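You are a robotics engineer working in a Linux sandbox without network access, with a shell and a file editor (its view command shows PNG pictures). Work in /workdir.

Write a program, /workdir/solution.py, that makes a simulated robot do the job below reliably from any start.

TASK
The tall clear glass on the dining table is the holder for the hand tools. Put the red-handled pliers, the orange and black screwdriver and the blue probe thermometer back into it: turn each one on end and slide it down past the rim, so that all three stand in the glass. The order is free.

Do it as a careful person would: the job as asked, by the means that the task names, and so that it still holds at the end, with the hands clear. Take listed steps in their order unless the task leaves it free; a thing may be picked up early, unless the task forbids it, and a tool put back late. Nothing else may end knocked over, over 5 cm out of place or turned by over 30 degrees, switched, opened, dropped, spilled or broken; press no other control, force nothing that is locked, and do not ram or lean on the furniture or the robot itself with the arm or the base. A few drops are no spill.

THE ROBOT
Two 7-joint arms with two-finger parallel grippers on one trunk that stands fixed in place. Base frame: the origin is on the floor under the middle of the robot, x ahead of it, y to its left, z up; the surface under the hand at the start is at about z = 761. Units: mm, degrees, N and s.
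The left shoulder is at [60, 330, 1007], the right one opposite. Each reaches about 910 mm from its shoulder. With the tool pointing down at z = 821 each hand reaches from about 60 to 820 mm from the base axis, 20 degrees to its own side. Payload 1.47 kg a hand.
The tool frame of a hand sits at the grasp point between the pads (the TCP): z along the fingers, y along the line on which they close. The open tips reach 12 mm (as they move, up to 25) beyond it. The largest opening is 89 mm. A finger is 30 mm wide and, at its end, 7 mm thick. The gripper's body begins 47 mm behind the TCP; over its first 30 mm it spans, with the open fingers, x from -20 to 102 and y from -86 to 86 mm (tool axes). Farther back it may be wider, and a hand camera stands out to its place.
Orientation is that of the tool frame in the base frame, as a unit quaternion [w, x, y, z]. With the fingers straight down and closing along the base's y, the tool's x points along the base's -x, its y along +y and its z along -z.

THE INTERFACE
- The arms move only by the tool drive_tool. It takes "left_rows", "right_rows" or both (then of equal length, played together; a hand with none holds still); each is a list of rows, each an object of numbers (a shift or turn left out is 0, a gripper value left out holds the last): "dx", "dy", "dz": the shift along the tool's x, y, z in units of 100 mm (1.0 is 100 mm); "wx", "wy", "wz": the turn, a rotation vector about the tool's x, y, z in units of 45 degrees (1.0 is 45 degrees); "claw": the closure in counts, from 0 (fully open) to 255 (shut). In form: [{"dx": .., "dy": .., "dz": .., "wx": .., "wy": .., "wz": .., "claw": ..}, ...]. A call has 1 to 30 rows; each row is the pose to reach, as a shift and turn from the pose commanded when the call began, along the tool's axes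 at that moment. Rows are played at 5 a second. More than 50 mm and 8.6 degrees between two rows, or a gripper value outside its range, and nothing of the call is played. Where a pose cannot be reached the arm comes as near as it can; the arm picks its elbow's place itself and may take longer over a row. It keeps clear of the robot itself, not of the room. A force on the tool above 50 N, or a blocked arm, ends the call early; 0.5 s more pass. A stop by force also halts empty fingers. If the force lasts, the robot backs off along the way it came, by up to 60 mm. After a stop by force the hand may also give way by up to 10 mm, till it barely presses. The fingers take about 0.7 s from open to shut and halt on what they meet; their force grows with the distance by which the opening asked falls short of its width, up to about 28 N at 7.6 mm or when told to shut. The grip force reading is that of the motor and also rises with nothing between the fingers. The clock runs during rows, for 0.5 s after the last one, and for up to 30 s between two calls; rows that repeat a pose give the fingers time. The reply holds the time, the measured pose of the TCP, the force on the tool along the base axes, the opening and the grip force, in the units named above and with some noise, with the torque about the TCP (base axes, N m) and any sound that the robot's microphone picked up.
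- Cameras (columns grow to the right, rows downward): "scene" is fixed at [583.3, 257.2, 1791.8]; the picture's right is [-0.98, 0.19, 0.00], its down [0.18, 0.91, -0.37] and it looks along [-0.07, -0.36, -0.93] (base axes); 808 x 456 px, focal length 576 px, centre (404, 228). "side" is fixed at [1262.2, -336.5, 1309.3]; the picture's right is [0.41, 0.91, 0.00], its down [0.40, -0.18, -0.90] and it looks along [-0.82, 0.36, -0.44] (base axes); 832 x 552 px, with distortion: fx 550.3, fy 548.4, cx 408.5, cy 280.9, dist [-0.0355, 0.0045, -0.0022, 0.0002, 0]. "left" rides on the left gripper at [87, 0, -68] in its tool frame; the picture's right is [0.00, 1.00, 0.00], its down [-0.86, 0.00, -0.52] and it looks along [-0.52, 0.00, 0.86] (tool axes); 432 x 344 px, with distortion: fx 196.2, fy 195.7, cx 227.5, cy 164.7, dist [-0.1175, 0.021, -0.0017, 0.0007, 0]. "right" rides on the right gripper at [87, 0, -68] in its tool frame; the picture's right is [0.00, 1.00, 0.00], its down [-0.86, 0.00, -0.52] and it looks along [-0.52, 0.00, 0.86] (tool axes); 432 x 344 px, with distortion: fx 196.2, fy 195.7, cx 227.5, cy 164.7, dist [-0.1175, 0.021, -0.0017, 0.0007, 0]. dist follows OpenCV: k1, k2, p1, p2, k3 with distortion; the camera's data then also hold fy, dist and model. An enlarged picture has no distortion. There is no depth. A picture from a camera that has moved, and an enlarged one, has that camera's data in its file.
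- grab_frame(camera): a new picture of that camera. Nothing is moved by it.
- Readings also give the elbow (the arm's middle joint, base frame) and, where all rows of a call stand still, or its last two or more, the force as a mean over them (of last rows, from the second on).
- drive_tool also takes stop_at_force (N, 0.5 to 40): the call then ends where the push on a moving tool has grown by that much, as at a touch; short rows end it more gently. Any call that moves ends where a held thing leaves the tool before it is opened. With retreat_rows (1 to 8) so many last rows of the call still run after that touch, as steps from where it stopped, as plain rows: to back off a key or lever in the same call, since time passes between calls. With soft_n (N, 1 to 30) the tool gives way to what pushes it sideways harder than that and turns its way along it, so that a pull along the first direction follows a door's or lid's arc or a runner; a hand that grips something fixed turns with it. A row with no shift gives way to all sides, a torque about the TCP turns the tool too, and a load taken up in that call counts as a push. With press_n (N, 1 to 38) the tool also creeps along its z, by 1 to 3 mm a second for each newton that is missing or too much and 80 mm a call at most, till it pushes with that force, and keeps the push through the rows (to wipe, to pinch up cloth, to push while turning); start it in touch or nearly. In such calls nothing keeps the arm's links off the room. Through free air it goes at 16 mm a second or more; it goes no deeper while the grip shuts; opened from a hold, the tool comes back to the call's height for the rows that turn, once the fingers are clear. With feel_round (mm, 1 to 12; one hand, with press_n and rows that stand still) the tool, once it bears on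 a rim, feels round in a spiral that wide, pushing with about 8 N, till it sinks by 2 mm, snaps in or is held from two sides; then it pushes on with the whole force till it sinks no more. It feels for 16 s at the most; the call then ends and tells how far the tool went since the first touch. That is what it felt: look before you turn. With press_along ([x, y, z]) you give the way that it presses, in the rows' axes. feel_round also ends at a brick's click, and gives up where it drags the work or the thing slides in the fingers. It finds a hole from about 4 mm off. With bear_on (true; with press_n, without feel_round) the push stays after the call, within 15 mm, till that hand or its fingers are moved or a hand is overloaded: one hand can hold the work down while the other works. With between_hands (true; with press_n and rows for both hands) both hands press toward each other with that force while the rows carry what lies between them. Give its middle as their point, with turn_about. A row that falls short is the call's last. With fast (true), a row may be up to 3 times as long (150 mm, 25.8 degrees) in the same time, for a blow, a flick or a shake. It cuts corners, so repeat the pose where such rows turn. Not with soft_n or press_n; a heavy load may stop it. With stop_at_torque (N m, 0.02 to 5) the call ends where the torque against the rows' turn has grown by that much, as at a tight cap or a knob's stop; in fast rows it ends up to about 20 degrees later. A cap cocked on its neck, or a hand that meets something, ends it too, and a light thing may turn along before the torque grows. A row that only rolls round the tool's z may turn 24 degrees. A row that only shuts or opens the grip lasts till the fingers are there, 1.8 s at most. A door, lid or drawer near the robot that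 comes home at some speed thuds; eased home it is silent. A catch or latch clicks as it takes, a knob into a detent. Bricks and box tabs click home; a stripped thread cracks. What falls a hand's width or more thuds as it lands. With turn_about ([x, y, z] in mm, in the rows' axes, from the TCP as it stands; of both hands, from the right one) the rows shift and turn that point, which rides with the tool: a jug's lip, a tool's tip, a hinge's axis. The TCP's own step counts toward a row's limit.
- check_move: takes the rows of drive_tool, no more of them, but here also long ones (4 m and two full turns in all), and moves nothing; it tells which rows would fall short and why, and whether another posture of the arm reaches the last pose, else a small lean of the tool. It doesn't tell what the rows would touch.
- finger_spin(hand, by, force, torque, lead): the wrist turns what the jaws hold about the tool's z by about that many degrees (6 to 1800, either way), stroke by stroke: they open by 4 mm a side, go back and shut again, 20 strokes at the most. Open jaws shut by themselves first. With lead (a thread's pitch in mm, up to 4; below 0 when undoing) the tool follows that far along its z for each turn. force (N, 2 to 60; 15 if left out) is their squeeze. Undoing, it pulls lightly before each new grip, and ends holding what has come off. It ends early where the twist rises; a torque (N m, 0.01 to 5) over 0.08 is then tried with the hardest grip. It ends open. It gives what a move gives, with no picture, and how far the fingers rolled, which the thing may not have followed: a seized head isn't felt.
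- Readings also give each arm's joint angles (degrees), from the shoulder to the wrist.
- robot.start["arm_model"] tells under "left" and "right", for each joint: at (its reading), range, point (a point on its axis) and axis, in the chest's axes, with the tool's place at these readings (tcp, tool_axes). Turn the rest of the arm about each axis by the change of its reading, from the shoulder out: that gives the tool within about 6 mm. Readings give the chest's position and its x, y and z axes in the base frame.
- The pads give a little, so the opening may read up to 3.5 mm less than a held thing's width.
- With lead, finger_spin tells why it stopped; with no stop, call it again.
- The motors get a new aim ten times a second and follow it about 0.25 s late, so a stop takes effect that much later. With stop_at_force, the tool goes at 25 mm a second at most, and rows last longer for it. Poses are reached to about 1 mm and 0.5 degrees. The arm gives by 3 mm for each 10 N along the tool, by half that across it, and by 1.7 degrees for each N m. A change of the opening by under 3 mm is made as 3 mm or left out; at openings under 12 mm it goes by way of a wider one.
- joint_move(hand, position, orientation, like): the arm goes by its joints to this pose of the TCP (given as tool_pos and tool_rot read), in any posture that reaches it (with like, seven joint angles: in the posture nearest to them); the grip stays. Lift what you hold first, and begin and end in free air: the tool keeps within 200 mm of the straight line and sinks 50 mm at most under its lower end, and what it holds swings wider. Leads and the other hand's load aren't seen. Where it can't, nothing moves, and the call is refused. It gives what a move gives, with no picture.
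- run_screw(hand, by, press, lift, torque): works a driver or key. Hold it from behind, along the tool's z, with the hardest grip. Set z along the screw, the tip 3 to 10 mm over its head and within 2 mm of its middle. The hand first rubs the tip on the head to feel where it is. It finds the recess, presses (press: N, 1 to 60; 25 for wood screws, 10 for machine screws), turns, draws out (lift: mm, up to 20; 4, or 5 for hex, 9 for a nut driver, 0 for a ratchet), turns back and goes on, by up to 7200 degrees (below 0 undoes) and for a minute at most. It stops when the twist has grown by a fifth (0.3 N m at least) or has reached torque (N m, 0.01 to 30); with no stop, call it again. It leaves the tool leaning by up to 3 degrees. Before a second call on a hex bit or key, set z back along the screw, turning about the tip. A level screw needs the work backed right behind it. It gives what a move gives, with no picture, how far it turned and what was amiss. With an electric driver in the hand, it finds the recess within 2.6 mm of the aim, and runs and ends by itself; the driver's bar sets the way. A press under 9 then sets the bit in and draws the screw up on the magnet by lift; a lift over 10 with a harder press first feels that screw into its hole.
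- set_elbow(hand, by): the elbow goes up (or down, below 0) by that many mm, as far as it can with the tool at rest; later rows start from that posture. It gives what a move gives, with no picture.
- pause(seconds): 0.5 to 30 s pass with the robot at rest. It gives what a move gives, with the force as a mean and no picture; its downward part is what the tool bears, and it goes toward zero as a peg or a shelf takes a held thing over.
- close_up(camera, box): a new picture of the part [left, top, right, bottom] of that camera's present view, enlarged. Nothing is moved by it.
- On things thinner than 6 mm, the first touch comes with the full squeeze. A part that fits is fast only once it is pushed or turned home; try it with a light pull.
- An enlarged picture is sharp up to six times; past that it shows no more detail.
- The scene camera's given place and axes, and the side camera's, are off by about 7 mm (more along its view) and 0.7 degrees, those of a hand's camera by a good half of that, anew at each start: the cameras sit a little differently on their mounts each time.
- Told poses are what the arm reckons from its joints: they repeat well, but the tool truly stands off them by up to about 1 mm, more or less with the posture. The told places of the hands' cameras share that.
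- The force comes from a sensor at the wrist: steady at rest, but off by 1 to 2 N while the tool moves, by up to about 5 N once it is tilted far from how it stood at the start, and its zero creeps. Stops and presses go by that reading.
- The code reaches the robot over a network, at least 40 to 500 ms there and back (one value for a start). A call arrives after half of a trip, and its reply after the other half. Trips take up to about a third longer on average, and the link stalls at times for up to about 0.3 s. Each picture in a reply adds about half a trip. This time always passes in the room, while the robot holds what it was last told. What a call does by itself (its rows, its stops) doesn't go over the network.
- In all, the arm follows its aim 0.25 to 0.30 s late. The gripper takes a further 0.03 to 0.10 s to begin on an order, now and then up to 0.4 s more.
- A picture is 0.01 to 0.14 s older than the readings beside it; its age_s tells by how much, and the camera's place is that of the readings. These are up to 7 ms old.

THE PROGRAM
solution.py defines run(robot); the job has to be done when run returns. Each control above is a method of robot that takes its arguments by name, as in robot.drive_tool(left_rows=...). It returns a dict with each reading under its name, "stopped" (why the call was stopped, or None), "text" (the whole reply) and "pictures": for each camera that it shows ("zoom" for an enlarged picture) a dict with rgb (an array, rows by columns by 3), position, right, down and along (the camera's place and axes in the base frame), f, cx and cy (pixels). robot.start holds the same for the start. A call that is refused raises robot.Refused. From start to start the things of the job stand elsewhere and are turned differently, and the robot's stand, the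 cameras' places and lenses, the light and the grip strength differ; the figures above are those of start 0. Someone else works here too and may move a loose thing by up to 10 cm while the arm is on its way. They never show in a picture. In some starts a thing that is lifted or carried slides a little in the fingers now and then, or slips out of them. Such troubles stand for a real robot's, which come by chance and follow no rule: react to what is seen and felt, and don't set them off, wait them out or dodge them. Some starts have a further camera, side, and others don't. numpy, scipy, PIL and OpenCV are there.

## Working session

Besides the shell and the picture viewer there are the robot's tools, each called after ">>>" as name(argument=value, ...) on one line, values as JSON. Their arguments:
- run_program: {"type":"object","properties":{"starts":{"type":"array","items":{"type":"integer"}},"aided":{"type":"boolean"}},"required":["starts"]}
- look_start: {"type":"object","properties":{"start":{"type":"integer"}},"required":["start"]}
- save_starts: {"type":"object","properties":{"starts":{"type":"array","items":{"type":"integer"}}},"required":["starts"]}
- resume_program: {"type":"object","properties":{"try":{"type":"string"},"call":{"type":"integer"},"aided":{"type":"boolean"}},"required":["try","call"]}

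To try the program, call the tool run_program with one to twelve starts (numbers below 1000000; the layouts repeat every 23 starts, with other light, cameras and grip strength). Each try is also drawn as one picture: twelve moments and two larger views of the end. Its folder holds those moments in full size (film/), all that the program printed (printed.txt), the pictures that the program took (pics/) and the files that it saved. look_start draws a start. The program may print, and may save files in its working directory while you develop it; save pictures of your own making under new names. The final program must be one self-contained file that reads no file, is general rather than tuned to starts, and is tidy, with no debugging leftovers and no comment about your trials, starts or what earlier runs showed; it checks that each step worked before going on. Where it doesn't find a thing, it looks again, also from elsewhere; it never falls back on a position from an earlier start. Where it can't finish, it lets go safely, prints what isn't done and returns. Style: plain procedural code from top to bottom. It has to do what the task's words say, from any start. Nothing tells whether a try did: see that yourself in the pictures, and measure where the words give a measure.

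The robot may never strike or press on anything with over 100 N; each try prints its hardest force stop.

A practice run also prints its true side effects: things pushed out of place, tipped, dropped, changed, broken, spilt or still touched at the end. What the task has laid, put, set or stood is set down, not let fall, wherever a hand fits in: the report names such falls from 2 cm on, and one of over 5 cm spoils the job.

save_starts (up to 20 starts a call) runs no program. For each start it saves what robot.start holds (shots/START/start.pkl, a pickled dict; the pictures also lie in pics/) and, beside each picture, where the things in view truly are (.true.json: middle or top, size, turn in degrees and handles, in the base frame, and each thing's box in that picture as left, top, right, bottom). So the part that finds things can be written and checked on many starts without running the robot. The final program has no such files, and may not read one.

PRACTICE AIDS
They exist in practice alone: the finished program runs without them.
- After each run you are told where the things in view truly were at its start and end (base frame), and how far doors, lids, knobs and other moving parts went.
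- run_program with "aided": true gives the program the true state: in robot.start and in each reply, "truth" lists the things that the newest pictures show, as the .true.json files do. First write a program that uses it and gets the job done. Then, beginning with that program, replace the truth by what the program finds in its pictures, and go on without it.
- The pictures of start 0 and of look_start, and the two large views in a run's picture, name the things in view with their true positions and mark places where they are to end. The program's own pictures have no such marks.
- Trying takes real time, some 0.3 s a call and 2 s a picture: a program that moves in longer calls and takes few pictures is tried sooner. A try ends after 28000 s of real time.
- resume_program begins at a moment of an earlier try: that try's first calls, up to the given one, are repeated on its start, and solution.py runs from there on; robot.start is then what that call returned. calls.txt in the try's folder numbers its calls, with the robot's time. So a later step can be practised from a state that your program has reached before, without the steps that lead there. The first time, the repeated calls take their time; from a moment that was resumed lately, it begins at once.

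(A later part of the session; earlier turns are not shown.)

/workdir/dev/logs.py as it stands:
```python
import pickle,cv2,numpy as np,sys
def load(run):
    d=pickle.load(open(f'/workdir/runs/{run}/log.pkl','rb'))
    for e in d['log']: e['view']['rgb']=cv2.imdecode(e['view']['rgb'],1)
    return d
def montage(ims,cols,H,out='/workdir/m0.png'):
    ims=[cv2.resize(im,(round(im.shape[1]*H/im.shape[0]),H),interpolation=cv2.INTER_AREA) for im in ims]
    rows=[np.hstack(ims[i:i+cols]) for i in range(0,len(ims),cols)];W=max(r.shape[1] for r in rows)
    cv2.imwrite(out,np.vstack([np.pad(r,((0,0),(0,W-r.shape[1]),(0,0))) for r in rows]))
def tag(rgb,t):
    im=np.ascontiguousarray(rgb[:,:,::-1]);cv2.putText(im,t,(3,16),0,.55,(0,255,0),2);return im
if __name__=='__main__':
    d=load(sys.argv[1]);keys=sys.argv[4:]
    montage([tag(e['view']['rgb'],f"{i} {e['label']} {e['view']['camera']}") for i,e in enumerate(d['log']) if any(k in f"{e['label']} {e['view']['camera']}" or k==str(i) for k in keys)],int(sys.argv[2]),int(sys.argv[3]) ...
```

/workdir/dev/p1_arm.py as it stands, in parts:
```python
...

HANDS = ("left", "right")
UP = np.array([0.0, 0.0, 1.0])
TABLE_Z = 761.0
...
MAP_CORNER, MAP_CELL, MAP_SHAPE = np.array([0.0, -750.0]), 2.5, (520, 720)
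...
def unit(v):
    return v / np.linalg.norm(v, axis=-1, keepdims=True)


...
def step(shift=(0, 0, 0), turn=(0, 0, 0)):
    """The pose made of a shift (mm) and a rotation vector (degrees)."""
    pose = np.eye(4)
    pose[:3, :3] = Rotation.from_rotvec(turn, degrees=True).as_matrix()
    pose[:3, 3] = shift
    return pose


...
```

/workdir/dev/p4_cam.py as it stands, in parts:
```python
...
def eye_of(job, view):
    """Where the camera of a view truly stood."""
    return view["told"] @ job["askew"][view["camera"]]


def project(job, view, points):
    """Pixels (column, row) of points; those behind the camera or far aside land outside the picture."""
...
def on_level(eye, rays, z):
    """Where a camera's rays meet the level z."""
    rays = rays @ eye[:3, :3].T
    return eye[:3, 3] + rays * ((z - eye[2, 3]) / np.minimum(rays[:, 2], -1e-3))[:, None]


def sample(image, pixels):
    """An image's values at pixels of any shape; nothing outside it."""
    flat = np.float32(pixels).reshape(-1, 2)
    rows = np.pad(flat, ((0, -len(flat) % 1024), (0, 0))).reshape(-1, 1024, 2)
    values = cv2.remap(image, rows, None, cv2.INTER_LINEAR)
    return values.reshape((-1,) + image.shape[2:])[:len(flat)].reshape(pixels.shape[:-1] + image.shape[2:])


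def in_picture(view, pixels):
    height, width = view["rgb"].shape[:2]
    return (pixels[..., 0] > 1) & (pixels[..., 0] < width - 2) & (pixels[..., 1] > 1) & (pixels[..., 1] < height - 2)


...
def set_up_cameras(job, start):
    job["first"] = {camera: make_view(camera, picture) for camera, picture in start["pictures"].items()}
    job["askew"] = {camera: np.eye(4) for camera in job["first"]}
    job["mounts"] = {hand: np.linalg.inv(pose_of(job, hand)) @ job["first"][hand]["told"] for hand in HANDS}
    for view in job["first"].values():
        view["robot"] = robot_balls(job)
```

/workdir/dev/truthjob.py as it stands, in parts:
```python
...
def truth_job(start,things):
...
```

View /workdir/m0.png

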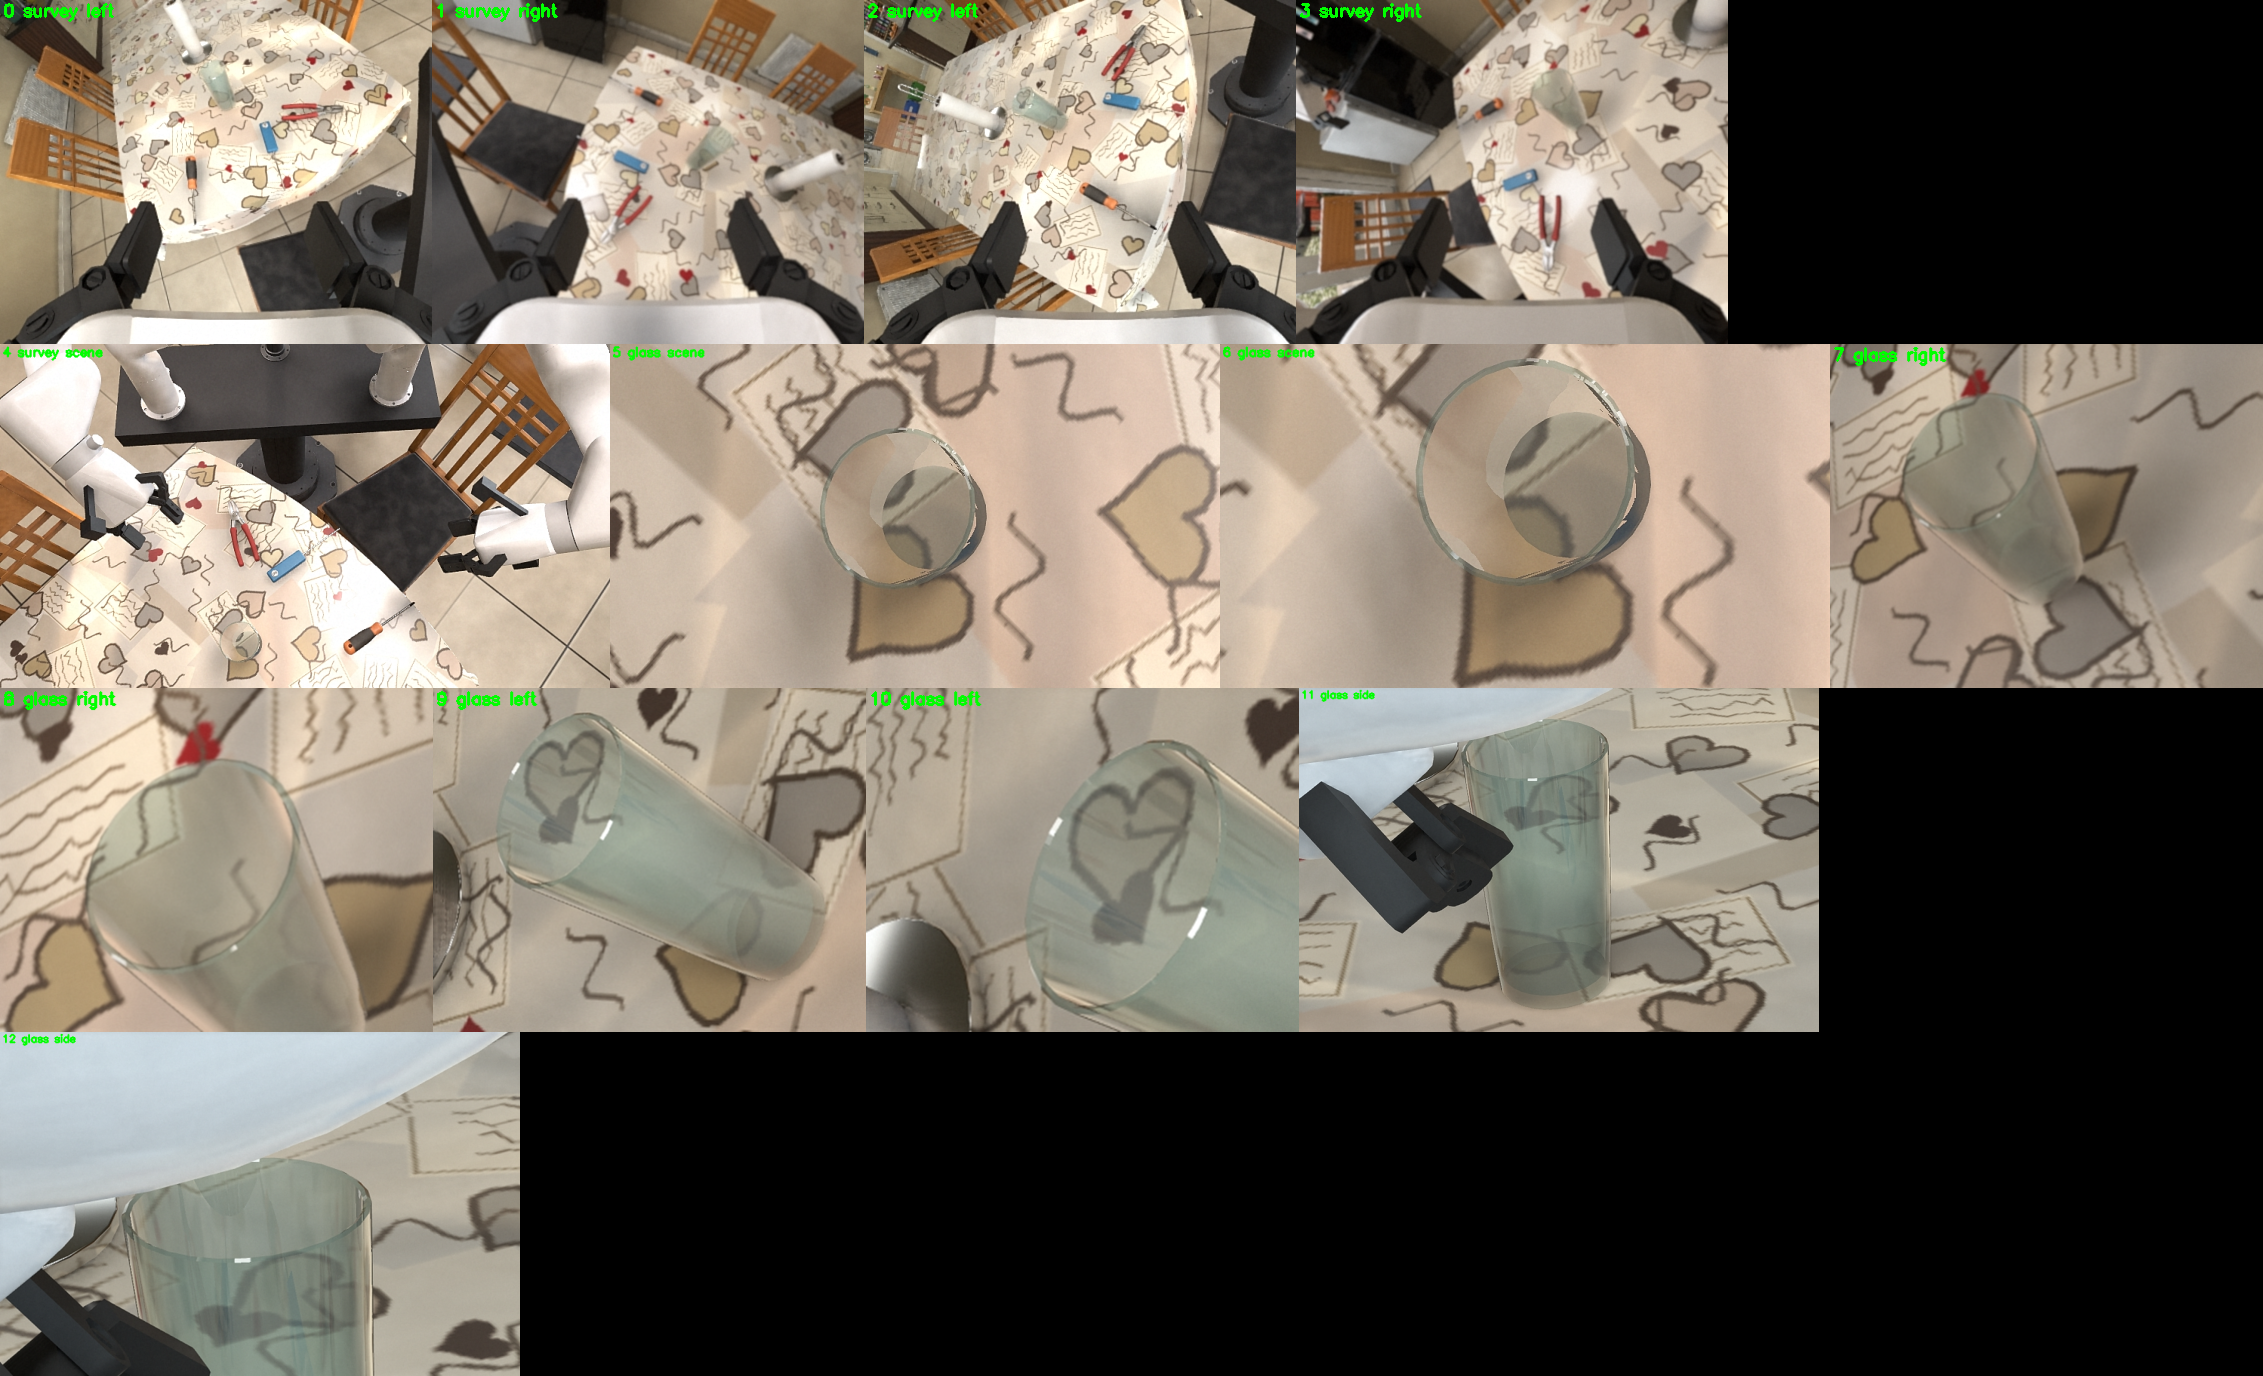

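```bash
cd /workdir && python3 dev/logs.py 008_start14 4 344 hover staged above released
```

```text
(no output)
```

View /workdir/m0.png

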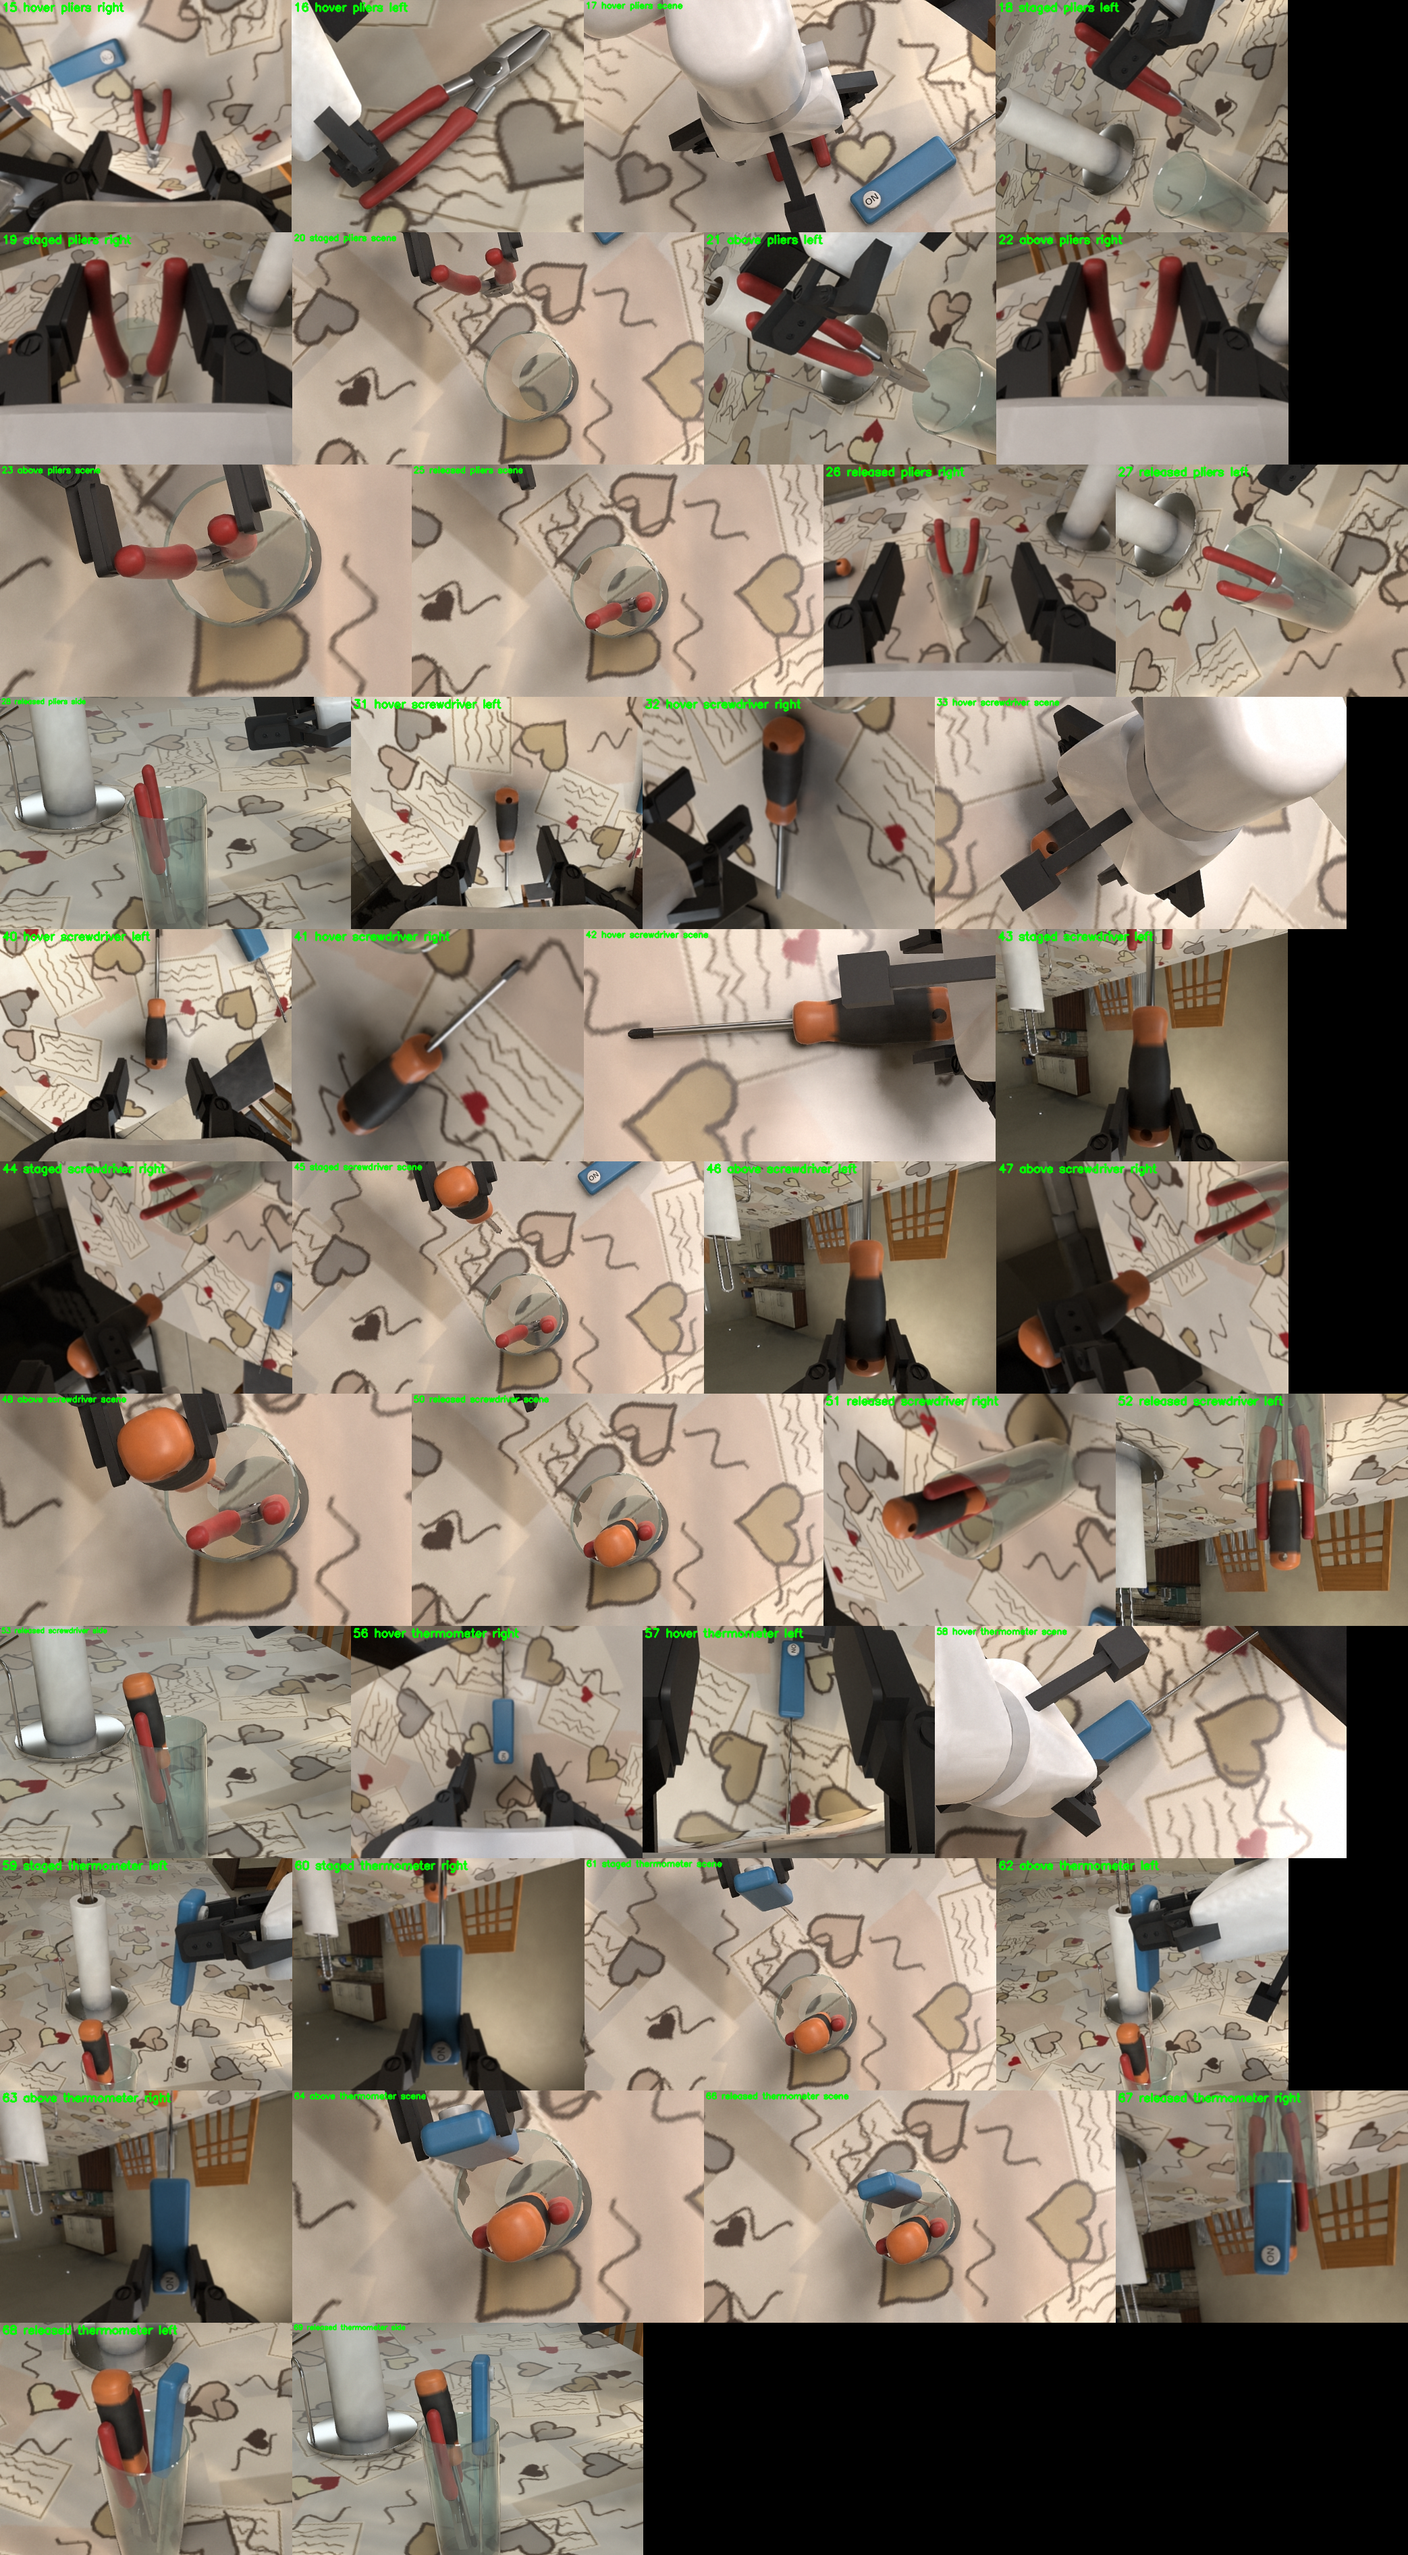

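```bash
cd /workdir/dev && cat > p5_table.py <<'E'


# ---------------------------------------------------------------- the table, and the cameras' true places

def level_grid(corner, cell, shape, z):
    """Points of a level grid, indexed along x and y."""
    x, y = np.meshgrid(corner[0] + cell * np.arange(shape[0]), corner[1] + cell * np.arange(shape[1]), indexing="ij")
    return np.stack([x, y, np.full(shape, z)], -1)


def blur(image, sigma):
    return cv2.GaussianBlur(image, (0, 0), sigma)


def cloth_pattern(job, view):
    """The fine pattern that a view shows, laid on the map of the table, and where on the map the view is sharp."""
    points = level_grid(MAP_CORNER, MAP_CELL, MAP_SHAPE, job["table"])
    pixels = project(job, view, points)
    sight = points - eye_of(job, view)[:3, 3]
    seen = in_picture(view, pixels) & (np.linalg.norm(sight, axis=-1) < 2.2 * abs(sight[..., 2]))
    grey = sample(np.log(np.float32(view["rgb"]).mean(2) + 10), pixels)
    return (blur(grey, 1.0) - blur(grey, 4.0)) * (ndimage.minimum_filter(seen, 13)), seen


def tie_points(first, second, reach):
    """Places (x, y) of the same bits of pattern on two maps that are off by up to so many cells."""
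    half, ties = 12, []
    for i in range(half + reach, MAP_SHAPE[0] - half - reach, 16):
        for j in range(half + reach, MAP_SHAPE[1] - half - reach, 16):
            patch = first[i - half:i + half + 1, j - half:j + half + 1]
            around = second[i - half - reach:i + half + reach + 1, j - half - reach:j + half + reach + 1]
            if not (patch.all() and around.all()) or patch.std() < 0.015:
                continue
            match = cv2.matchTemplate(around, patch, cv2.TM_CCOEFF_NORMED)
            a, b = np.unravel_index(match.argmax(), match.shape)
            if match[a, b] < 0.8 or not (0 < a < 2 * reach and 0 < b < 2 * reach):
                continue
            slope = np.gradient(match[a - 1:a + 2, b - 1:b + 2])
            bend = np.array([[np.gradient(s, axis=k, edge_order=2)[1, 1] for k in (0, 1)] for s in slope]) * [[2, 1], [1, 2]]
            if np.linalg.eigvalsh(-bend)[0] > 0.04:
                shift = np.array([a, b]) - reach - np.linalg.solve(bend, [s[1, 1] for s in slope])
                ties.append([(i, j), shift + (i, j)])
    return MAP_CORNER + MAP_CELL * np.reshape(ties, (-1, 2, 2))


def adjust_cameras(job, views, reach):
    """Find how each camera sits on its mount, and the table's height, so that all views show the cloth alike."""
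    patterns = [cloth_pattern(job, view)[0] for view in views]
    pairs = []
    for b, second in enumerate(views):
        for a, first in enumerate(views[:b]):
            ties = tie_points(patterns[a], patterns[b], reach)
            if len(ties) > 5:
                ties = np.concatenate([ties, np.full((len(ties), 2, 1), job["table"])], -1)
                eyes = eye_of(job, first), eye_of(job, second)
                pairs.append([(view, unit(ties[:, k] - eyes[k][:3, 3]) @ eyes[k][:3, :3])
                              for k, view in enumerate((first, second))])
    if not pairs:
        return np.zeros((0, 3))

    def settle(values):
        job["table"] = TABLE_Z + 10 * values[-1]
        for camera, six in zip(CAMERAS, values[:-1].reshape(-1, 6)):
            mm, degrees = (3, 0.3) if camera in HANDS else (8, 0.6)
            job["askew"][camera] = step(mm * six[:3], degrees * six[3:])
        return np.concatenate([[on_level(eye_of(job, view), rays, job["table"]) for view, rays in pair] for pair in pairs], 1)

    def misfit(values, scale):
        gaps = np.diff(settle(values), axis=0)[0, :, :2]
        size = (gaps ** 2).sum(1, keepdims=True) + 1e-9
        return np.concatenate([(0.5 * scale * gaps * np.sqrt(np.log1p(size / scale ** 2) / size)).ravel(), values])

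    values = np.zeros(6 * len(CAMERAS) + 1)
    for scale in (6.0, 1.2):
        values = optimize.least_squares(misfit, values, args=(scale,), ftol=1e-4).x
    ends = settle(values)
    job["dbg"] = values, np.linalg.norm(ends[0] - ends[1], axis=1)  # DBG
    return ends.mean(0)[np.linalg.norm(ends[0] - ends[1], axis=1) < 2]
E
cat > base.py <<'E'
import sys,time,pickle
sys.path.insert(0,'/workdir/dev')
for f in ('p1_arm','p2_plan','p3_move','p4_cam','truthjob','p5_table','p6_see'):
    try: exec(compile(open(f'/workdir/dev/{f}.py').read(),f,'exec'))
    except FileNotFoundError: pass
from logs import load,montage,tag
np.set_printoptions(precision=1,suppress=True,linewidth=200)
RUNS=['007_start1','007_start9']+[f'008_start{s}' for s in (0,2,7,11,14,15,16,22)]
def open_run(run,cal=True):
    d=load(run);job=truth_job(d['start'],d['start']['truth']);set_up_cameras(job,d['start']);job['log']=[]
    if cal: job.update(pickle.load(open(f'/workdir/runs/{run}/cal.pkl','rb')))
    return d,job
E
sed -i 's/^HANDS = ("left", "right")/HANDS = ("left", "right")\nCAMERAS = HANDS + ("scene",)/' p1_arm.py
cat > t_cal.py <<'E'
from base import *
for run in RUNS:
    d,job=open_run(run,False)
    views=[job['first'][c] for c in CAMERAS]+[e['view'] for e in d['log'] if e['label']=='survey' and e['view']['camera']!='scene']
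    t=time.time()
    for reach in (12,3):
        pts=adjust_cameras(job,views,reach)
        v,g=job['dbg'];print(run,reach,len(g),len(pts),'med %.2f'%np.median(g),'z %.1f'%job['table'],v[:-1].reshape(3,6).round(1).tolist(),'%.1fs'%(time.time()-t))
    pickle.dump(dict(askew=job['askew'],table=job['table'],ties=pts),open(f'/workdir/runs/{run}/cal.pkl','wb'))
E
python3 t_cal.py
```

```text
007_start1 12 3080 2841 med 0.79 z 763.0 [[-0.4, 0.8, 1.5, -0.3, -0.5, -0.8], [-0.9, -0.1, -1.5, 1.5, -1.1, -0.2], [0.7, -0.5, -1.1, -0.4, -0.1, -0.3]] 2.7s
007_start1 3 3204 2956 med 0.77 z 763.0 [[-0.4, 0.8, 1.4, -0.3, -0.4, -0.8], [-0.9, -0.2, -1.5, 1.5, -1.1, -0.2], [0.7, -0.6, -1.1, -0.4, -0.1, -0.3]] 4.8s
007_start9 12 3373 3232 med 0.47 z 761.8 [[0.6, 0.2, -0.2, 0.2, 0.5, -0.3], [-0.7, 0.8, -1.4, 0.6, -1.1, -0.8], [-0.2, -1.0, -0.5, -0.4, -0.8, -0.2]] 2.7s
007_start9 3 3539 3431 med 0.43 z 761.8 [[0.6, 0.2, -0.2, 0.2, 0.5, -0.3], [-0.7, 0.8, -1.4, 0.6, -1.1, -0.8], [-0.2, -0.9, -0.5, -0.4, -0.8, -0.2]] 4.8s
008_start0 12 3328 3153 med 0.66 z 761.3 [[-0.6, -0.0, -0.8, 1.0, -0.0, -0.3], [0.2, 0.6, -2.6, 0.1, -1.5, 1.3], [0.1, 0.2, 1.3, 0.4, -0.4, -0.9]] 2.7s
008_start0 3 3546 3382 med 0.61 z 761.2 [[-0.6, 0.0, -0.8, 1.0, -0.0, -0.3], [0.1, 0.5, -2.6, 0.0, -1.5, 1.3], [0.1, 0.3, 1.3, 0.4, -0.4, -0.9]] 4.8s
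008_start2 12 2522 2299 med 0.76 z 761.6 [[-0.7, 0.2, 4.1, -0.0, -0.7, -0.8], [-0.1, -1.2, -1.4, -1.5, -1.3, -1.7], [-1.4, 0.7, -2.2, -0.4, -0.3, -0.2]] 2.4s
008_start2 3 2815 2577 med 0.67 z 761.6 [[-0.7, 0.2, 4.1, -0.0, -0.7, -0.9], [-0.2, -1.3, -1.4, -1.6, -1.3, -1.7], [-1.3, 0.8, -2.2, -0.3, -0.3, -0.2]] 4.3s
008_start7 12 3515 3333 med 0.78 z 760.4 [[1.0, 1.8, 1.9, -1.9, -0.8, 0.1], [-0.9, -0.4, 0.9, -0.7, 0.4, 0.2], [-0.1, -0.1, 0.8, -1.1, 0.9, 1.5]] 2.6s
008_start7 3 3657 3475 med 0.70 z 760.4 [[1.0, 1.7, 1.9, -1.9, -0.8, 0.1], [-0.8, -0.4, 0.8, -0.7, 0.4, 0.2], [-0.2, -0.1, 0.8, -1.1, 0.9, 1.5]] 4.5s
008_start11 12 2327 2200 med 0.66 z 761.8 [[0.9, 1.9, 2.5, -0.1, 1.1, -1.6], [0.6, 1.1, 4.6, 0.6, -0.2, 0.8], [-0.0, -0.3, 0.3, -1.1, 0.0, -0.2]] 1.9s
008_start11 3 2435 2330 med 0.56 z 761.7 [[0.9, 1.9, 2.5, -0.1, 1.1, -1.6], [0.6, 1.1, 4.6, 0.7, -0.3, 0.8], [0.0, -0.3, 0.3, -1.1, -0.0, -0.1]] 3.4s
008_start14 12 2875 2413 med 0.97 z 759.9 [[-0.8, 0.1, -1.1, 0.3, -0.7, 1.2], [-0.5, 0.4, -2.9, -0.2, 1.9, 1.5], [-1.5, 0.8, 0.8, -1.2, 1.0, 0.2]] 3.1s
008_start14 3 3045 2601 med 0.88 z 759.9 [[-0.8, 0.1, -1.0, 0.4, -0.7, 1.2], [-0.4, 0.4, -2.8, -0.2, 1.9, 1.4], [-1.5, 0.5, 0.8, -1.4, 0.9, 0.2]] 5.9s
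008_start15 12 2497 2285 med 0.69 z 761.6 [[-0.5, 0.6, 3.1, 1.1, 0.5, 1.2], [-0.2, 0.5, -0.1, 0.6, -0.1, -0.2], [-0.1, -0.7, 2.6, 0.5, 0.4, 0.8]] 2.6s
008_start15 3 2706 2490 med 0.66 z 761.5 [[-0.5, 0.6, 3.2, 1.1, 0.5, 1.2], [-0.2, 0.6, -0.2, 0.7, -0.2, -0.2], [0.1, -0.7, 2.6, 0.6, 0.3, 0.8]] 4.7s
008_start16 12 3367 2953 med 0.97 z 760.5 [[0.2, 0.8, 1.8, -0.7, -0.2, 0.3], [-1.1, -0.1, -0.7, -0.7, 0.4, 2.1], [-0.7, -0.2, -1.3, 0.1, 0.4, -0.4]] 3.0s
008_start16 3 3529 3103 med 0.91 z 760.5 [[0.2, 0.8, 1.8, -0.8, -0.1, 0.3], [-1.0, -0.1, -0.6, -0.7, 0.3, 2.1], [-0.9, 0.0, -1.2, 0.2, 0.6, -0.4]] 5.3s
008_start22 12 3597 3469 med 0.61 z 761.1 [[1.8, -0.1, 2.9, -0.2, 1.1, 1.3], [0.8, -0.3, 0.6, 0.1, 0.1, 0.2], [-0.9, 1.0, 0.6, 0.0, 0.8, 0.3]] 3.0s
008_start22 3 3756 3625 med 0.60 z 761.1 [[1.7, -0.1, 2.9, -0.2, 1.1, 1.3], [0.8, -0.3, 0.6, 0.1, 0.1, 0.3], [-1.0, 1.0, 0.6, 0.1, 0.9, 0.3]] 5.8s
```

```bash
cd /workdir/dev && cat > t_cal2.py <<'E'
from base import *
def pairs_of(job,views,reach):
    patterns = [cloth_pattern(job, view)[0] for view in views];pairs=[]
    for b, second in enumerate(views):
        for a, first in enumerate(views[:b]):
            ties = tie_points(patterns[a], patterns[b], reach)
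            if len(ties) > 5:
                ties = np.concatenate([ties, np.full((len(ties), 2, 1), job["table"])], -1)
                eyes = eye_of(job, first), eye_of(job, second)
                pairs.append([((a,b)[k], unit(ties[:, k] - eyes[k][:3, 3]) @ eyes[k][:3, :3]) for k in (0,1)])
    return pairs
for run in RUNS:
    d,job=open_run(run)
    views=[job['first'][c] for c in CAMERAS]+[e['view'] for e in d['log'] if e['label']=='survey' and e['view']['camera']!='scene']
    pairs=pairs_of(job,views,3)
    for mode in ('','f','fk','fkv'):
        def settle(v):
            z=761+10*v[0];c=v[1:25].reshape(3,8);pv=v[25:].reshape(-1,6);out=[]
            for pair in pairs:
                o=[]
                for i,r in pair:
                    cam=views[i]['camera'];p=c[CAMERAS.index(cam)];mm,dg=(3,.3) if cam in HANDS else (8,.6)
                    eye=views[i]['told']@step(mm*p[:3],dg*p[3:6])
                    if 'v' in mode: eye=eye@step(.5*pv[i,:3],.05*pv[i,3:])
                    xy=r[:,:2]/r[:,2:]
                    if 'f' in mode: xy=xy*(1+.01*p[6])
                    if 'k' in mode: xy=xy*(1+.01*p[7]*(xy**2).sum(1,keepdims=True))
                    o.append(on_level(eye,np.column_stack([xy,np.ones(len(xy))]),z))
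                out.append(o)
            return np.concatenate(out,1)
        def mis(v):
            g=np.diff(settle(v),axis=0)[0,:,:2];s=(g**2).sum(1,keepdims=True)+1e-9
            return np.concatenate([(.6*g*np.sqrt(np.log1p(s/1.44)/s)).ravel(),v])
        v=optimize.least_squares(mis,np.zeros(25+(6*len(views) if 'v' in mode else 0)),ftol=1e-4).x
        g=np.linalg.norm(np.diff(settle(v),axis=0)[0],axis=1)
        print(run,mode,'med %.2f z %.1f'%(np.median(g),761+10*v[0]),v[1:25].reshape(3,8).round(1).tolist())
E
python3 t_cal2.py
```

```text
007_start1  med 0.76 z 763.0 [[-0.4, 0.8, 1.4, -0.3, -0.4, -0.8, 0.0, -0.0], [-0.9, -0.1, -1.6, 1.5, -1.1, -0.2, -0.0, 0.0], [0.7, -0.6, -1.1, -0.5, -0.1, -0.3, 0.0, 0.0]]
007_start1 f med 0.74 z 762.6 [[-0.5, 0.8, 1.4, -0.3, -0.4, -0.7, -0.1, 0.0], [-1.0, -0.2, -2.6, 1.4, -1.0, -0.1, -0.6, -0.0], [0.4, -0.7, -0.8, -0.5, 0.1, -0.3, 0.2, 0.0]]
007_start1 fk med 0.74 z 762.7 [[-0.4, 0.8, 1.3, -0.3, -0.4, -0.7, -0.1, -0.0], [-1.0, -0.3, -2.6, 1.4, -1.0, -0.1, -0.6, -0.0], [0.4, -0.7, -0.8, -0.5, 0.1, -0.3, 0.2, -0.0]]
007_start1 fkv med 0.42 z 762.0 [[-0.5, 0.8, 1.5, -0.4, -0.4, -0.8, -0.2, 0.0], [-0.8, 0.1, -1.4, 1.7, -1.2, -0.3, -0.2, 0.1], [0.5, -0.5, -0.3, -0.4, -0.1, -0.4, 0.4, 0.1]]
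007_start9  med 0.43 z 761.8 [[0.6, 0.2, -0.2, 0.2, 0.5, -0.3, 0.0, 0.0], [-0.7, 0.8, -1.4, 0.6, -1.1, -0.8, 0.0, -0.0], [-0.2, -0.9, -0.5, -0.4, -0.8, -0.2, 0.0, 0.0]]
007_start9 f med 0.42 z 761.8 [[0.6, 0.2, 0.1, 0.2, 0.5, -0.3, 0.2, 0.0], [-0.7, 0.8, -1.6, 0.6, -1.1, -0.8, -0.0, -0.0], [-0.2, -1.0, 0.1, -0.5, -0.8, -0.2, 0.5, 0.0]]
007_start9 fk med 0.42 z 761.8 [[0.6, 0.2, 0.3, 0.2, 0.6, -0.2, 0.2, 0.1], [-0.7, 0.8, -1.5, 0.6, -1.1, -0.7, -0.1, 0.2], [-0.1, -1.0, 0.2, -0.5, -0.9, -0.1, 0.5, 0.1]]
007_start9 fkv med 0.29 z 761.0 [[0.5, 0.3, 0.5, 0.2, 0.6, -0.0, -0.1, 0.0], [-0.6, 0.9, -0.4, 0.6, -1.1, -0.5, 0.1, 0.0], [-0.4, -0.8, 0.3, -0.4, -0.7, -0.1, 0.3, -0.0]]
008_start0  med 0.61 z 761.2 [[-0.6, -0.0, -0.8, 1.0, -0.0, -0.3, -0.0, 0.0], [0.1, 0.5, -2.6, 0.0, -1.5, 1.3, -0.0, 0.0], [0.1, 0.3, 1.3, 0.4, -0.4, -0.9, 0.0, 0.0]]
008_start0 f med 0.59 z 761.3 [[-0.6, -0.0, -0.9, 1.0, -0.0, -0.4, -0.0, -0.0], [0.2, 0.6, -2.1, 0.1, -1.6, 1.2, 0.2, 0.0], [0.1, 0.3, 0.9, 0.5, -0.4, -0.9, -0.3, 0.0]]
008_start0 fk med 0.58 z 761.3 [[-0.7, -0.0, -0.7, 1.0, 0.0, -0.3, -0.0, 0.1], [0.2, 0.6, -2.1, 0.1, -1.6, 1.2, 0.2, 0.0], [0.0, 0.5, 1.1, 0.6, -0.4, -0.9, -0.2, 0.1]]
008_start0 fkv med 0.40 z 761.3 [[-0.5, 0.0, -0.2, 1.0, -0.1, -0.3, 0.1, -0.0], [0.3, 0.6, -1.8, 0.1, -1.7, 1.4, 0.1, -0.0], [0.1, 0.5, 1.0, 0.5, -0.4, -0.8, -0.5, -0.1]]
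008_start2  med 0.66 z 761.6 [[-0.7, 0.2, 4.1, -0.0, -0.7, -0.8, -0.0, 0.0], [-0.2, -1.3, -1.4, -1.6, -1.3, -1.7, -0.0, -0.0], [-1.3, 0.8, -2.2, -0.3, -0.3, -0.2, 0.0, 0.0]]
008_start2 f med 0.66 z 761.5 [[-0.7, 0.2, 3.6, -0.1, -0.7, -0.9, -0.3, -0.0], [-0.1, -1.2, -1.2, -1.6, -1.4, -1.8, 0.1, -0.0], [-1.5, 0.6, -0.7, -0.4, -0.2, -0.3, 1.2, 0.0]]
008_start2 fk med 0.65 z 761.5 [[-0.7, 0.2, 3.6, -0.1, -0.7, -0.9, -0.3, -0.0], [-0.1, -1.3, -1.3, -1.6, -1.4, -1.8, 0.0, -0.1], [-1.3, 0.5, -0.9, -0.5, -0.3, -0.3, 1.1, -0.4]]
008_start2 fkv med 0.45 z 761.5 [[-0.7, 0.3, 3.9, 0.1, -0.7, -1.0, -0.2, -0.1], [-0.1, -1.0, -1.4, -1.4, -1.4, -1.9, -0.2, -0.1], [-1.2, 0.5, -0.8, -0.5, -0.4, -0.3, 1.0, -0.3]]
008_start7  med 0.70 z 760.4 [[1.0, 1.7, 1.9, -1.9, -0.8, 0.1, -0.0, 0.0], [-0.8, -0.4, 0.8, -0.7, 0.4, 0.2, 0.0, 0.0], [-0.2, -0.1, 0.8, -1.1, 0.9, 1.5, 0.0, 0.0]]
008_start7 f med 0.67 z 760.5 [[1.0, 1.7, 1.4, -2.0, -0.8, 0.1, -0.2, 0.0], [-0.7, -0.4, 1.7, -0.8, 0.3, 0.1, 0.4, 0.0], [-0.3, -0.2, 0.5, -1.2, 1.0, 1.5, -0.2, 0.0]]
008_start7 fk med 0.67 z 760.5 [[0.9, 1.7, 1.5, -1.9, -0.7, 0.1, -0.2, 0.1], [-0.8, -0.5, 1.6, -0.8, 0.3, 0.1, 0.4, -0.2], [-0.2, -0.2, 0.4, -1.2, 0.9, 1.5, -0.3, -0.4]]
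008_start7 fkv med 0.36 z 761.3 [[0.8, 1.8, 1.4, -1.7, -0.5, -0.2, 0.0, 0.1], [-1.0, -0.6, 0.3, -0.9, 0.5, -0.1, -0.1, -0.0], [0.1, -0.0, 0.4, -1.0, 0.7, 1.4, -0.1, -0.1]]
008_start11  med 0.56 z 761.7 [[0.9, 1.9, 2.5, -0.1, 1.1, -1.6, 0.0, 0.0], [0.6, 1.1, 4.6, 0.7, -0.3, 0.8, -0.0, -0.0], [-0.0, -0.3, 0.3, -1.1, -0.0, -0.1, 0.0, 0.0]]
008_start11 f med 0.56 z 761.6 [[0.9, 2.0, 2.1, -0.0, 1.1, -1.6, -0.3, 0.0], [0.6, 1.1, 4.3, 0.7, -0.3, 0.8, -0.2, 0.0], [-0.0, -0.2, 0.0, -1.0, 0.0, -0.2, -0.2, 0.0]]
008_start11 fk med 0.54 z 761.7 [[0.9, 2.1, 1.7, 0.1, 1.1, -1.6, -0.3, -0.3], [0.5, 1.2, 4.0, 0.7, -0.1, 0.8, -0.3, -0.1], [-0.1, -0.2, -0.1, -1.0, 0.1, -0.2, -0.2, -0.0]]
008_start11 fkv med 0.37 z 762.2 [[0.8, 2.1, 1.3, 0.0, 1.2, -1.5, -0.3, -0.0], [0.4, 0.9, 3.2, 0.5, -0.3, 1.0, -0.2, -0.1], [-0.1, -0.1, -0.2, -0.9, 0.1, -0.1, 0.0, 0.1]]
008_start14  med 0.88 z 759.9 [[-0.8, 0.1, -1.0, 0.4, -0.7, 1.2, 0.0, -0.0], [-0.4, 0.4, -2.8, -0.2, 1.8, 1.4, -0.0, -0.0], [-1.5, 0.5, 0.8, -1.4, 0.9, 0.2, 0.0, 0.0]]
008_start14 f med 0.79 z 760.5 [[-0.8, 0.0, -1.1, 0.3, -0.7, 1.1, 0.1, -0.0], [-0.1, 0.5, -0.8, -0.1, 1.6, 1.3, 1.2, 0.0], [-1.3, 0.2, 0.4, -1.6, 0.8, 0.1, -0.3, 0.0]]
008_start14 fk med 0.75 z 760.2 [[-1.0, 0.1, -0.1, 0.3, -0.6, 1.1, 0.3, 0.6], [0.1, 0.6, -0.6, -0.1, 1.3, 1.3, 1.2, 0.7], [-0.2, 0.3, 0.7, -1.6, 0.0, 0.3, -0.3, 0.2]]
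008_start14 fkv med 0.41 z 760.2 [[-0.9, 0.1, 0.4, 0.5, -0.6, 0.1, 0.3, 0.1], [0.2, 0.6, -1.3, -0.1, 1.3, 0.4, 0.3, 0.1], [-0.2, 0.1, 0.7, -1.7, -0.1, -0.2, -0.6, -0.1]]
008_start15  med 0.67 z 761.5 [[-0.5, 0.6, 3.2, 1.1, 0.5, 1.2, -0.0, -0.0], [-0.2, 0.7, -0.2, 0.7, -0.2, -0.2, -0.0, 0.0], [0.1, -0.7, 2.6, 0.5, 0.3, 0.8, 0.0, 0.0]]
008_start15 f med 0.67 z 761.5 [[-0.5, 0.7, 2.8, 1.1, 0.5, 1.2, -0.2, -0.0], [-0.1, 0.7, 0.1, 0.7, -0.3, -0.2, 0.2, 0.0], [-0.0, -0.6, 1.4, 0.6, 0.4, 0.8, -0.8, 0.0]]
008_start15 fk med 0.67 z 761.5 [[-0.5, 0.7, 2.6, 1.2, 0.5, 1.2, -0.2, -0.1], [-0.2, 0.7, -0.2, 0.7, -0.2, -0.2, 0.0, -0.1], [-0.0, -0.6, 1.3, 0.6, 0.4, 0.8, -0.8, -0.1]]
008_start15 fkv med 0.31 z 762.1 [[-0.4, 0.8, 2.0, 1.1, 0.5, 0.8, -0.1, -0.0], [-0.2, 1.0, -0.7, 0.9, -0.2, -0.5, 0.0, -0.0], [0.1, -1.0, 1.1, 0.4, 0.3, 0.6, -0.7, -0.2]]
008_start16  med 0.90 z 760.5 [[0.2, 0.8, 1.8, -0.8, -0.1, 0.3, 0.0, 0.0], [-1.0, -0.1, -0.6, -0.7, 0.3, 2.2, 0.0, -0.0], [-0.9, 0.0, -1.2, 0.2, 0.6, -0.4, 0.0, 0.0]]
008_start16 f med 0.82 z 760.4 [[0.1, 0.8, 0.6, -0.8, -0.1, 0.2, -0.7, -0.0], [-0.8, -0.0, 0.3, -0.7, 0.1, 2.0, 0.4, 0.0], [-0.8, 0.3, 0.1, 0.4, 0.5, -0.5, 0.9, 0.0]]
008_start16 fk med 0.81 z 760.2 [[-0.1, 0.8, 1.3, -0.8, 0.1, 0.2, -0.5, 0.4], [-0.8, -0.1, 0.1, -0.7, 0.1, 2.0, 0.3, 0.0], [-0.4, 0.4, 0.2, 0.4, 0.3, -0.5, 0.9, 0.5]]
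008_start16 fkv med 0.30 z 760.8 [[0.1, 0.8, 1.8, -0.8, -0.1, -0.7, -0.0, 0.0], [-0.8, 0.1, -0.5, -0.6, 0.1, 1.2, -0.0, -0.1], [0.1, 0.3, -0.5, 0.4, -0.1, -0.9, 0.4, 0.1]]
008_start22  med 0.60 z 761.1 [[1.7, -0.1, 2.9, -0.2, 1.1, 1.3, 0.0, -0.0], [0.8, -0.3, 0.6, 0.1, 0.1, 0.3, -0.0, -0.0], [-1.0, 1.0, 0.6, 0.1, 0.9, 0.3, 0.0, 0.0]]
008_start22 f med 0.57 z 761.0 [[1.7, -0.1, 3.2, -0.2, 1.1, 1.3, 0.1, -0.0], [0.7, -0.4, -0.1, 0.0, 0.1, 0.4, -0.3, -0.0], [-1.0, 1.1, 0.5, 0.1, 0.9, 0.4, -0.1, 0.0]]
008_start22 fk med 0.56 z 761.0 [[1.8, -0.1, 3.0, -0.2, 1.1, 1.3, 0.1, -0.1], [0.7, -0.4, -0.1, 0.0, 0.2, 0.4, -0.3, -0.1], [-1.0, 1.0, 0.3, 0.0, 0.9, 0.4, -0.2, -0.3]]
008_start22 fkv med 0.31 z 761.3 [[1.6, -0.1, 2.2, -0.1, 1.2, 1.2, -0.2, -0.1], [0.5, -0.3, -0.1, 0.0, 0.3, 0.2, -0.1, -0.2], [-1.0, 1.0, 0.2, 0.1, 0.9, 0.3, -0.1, -0.4]]
```

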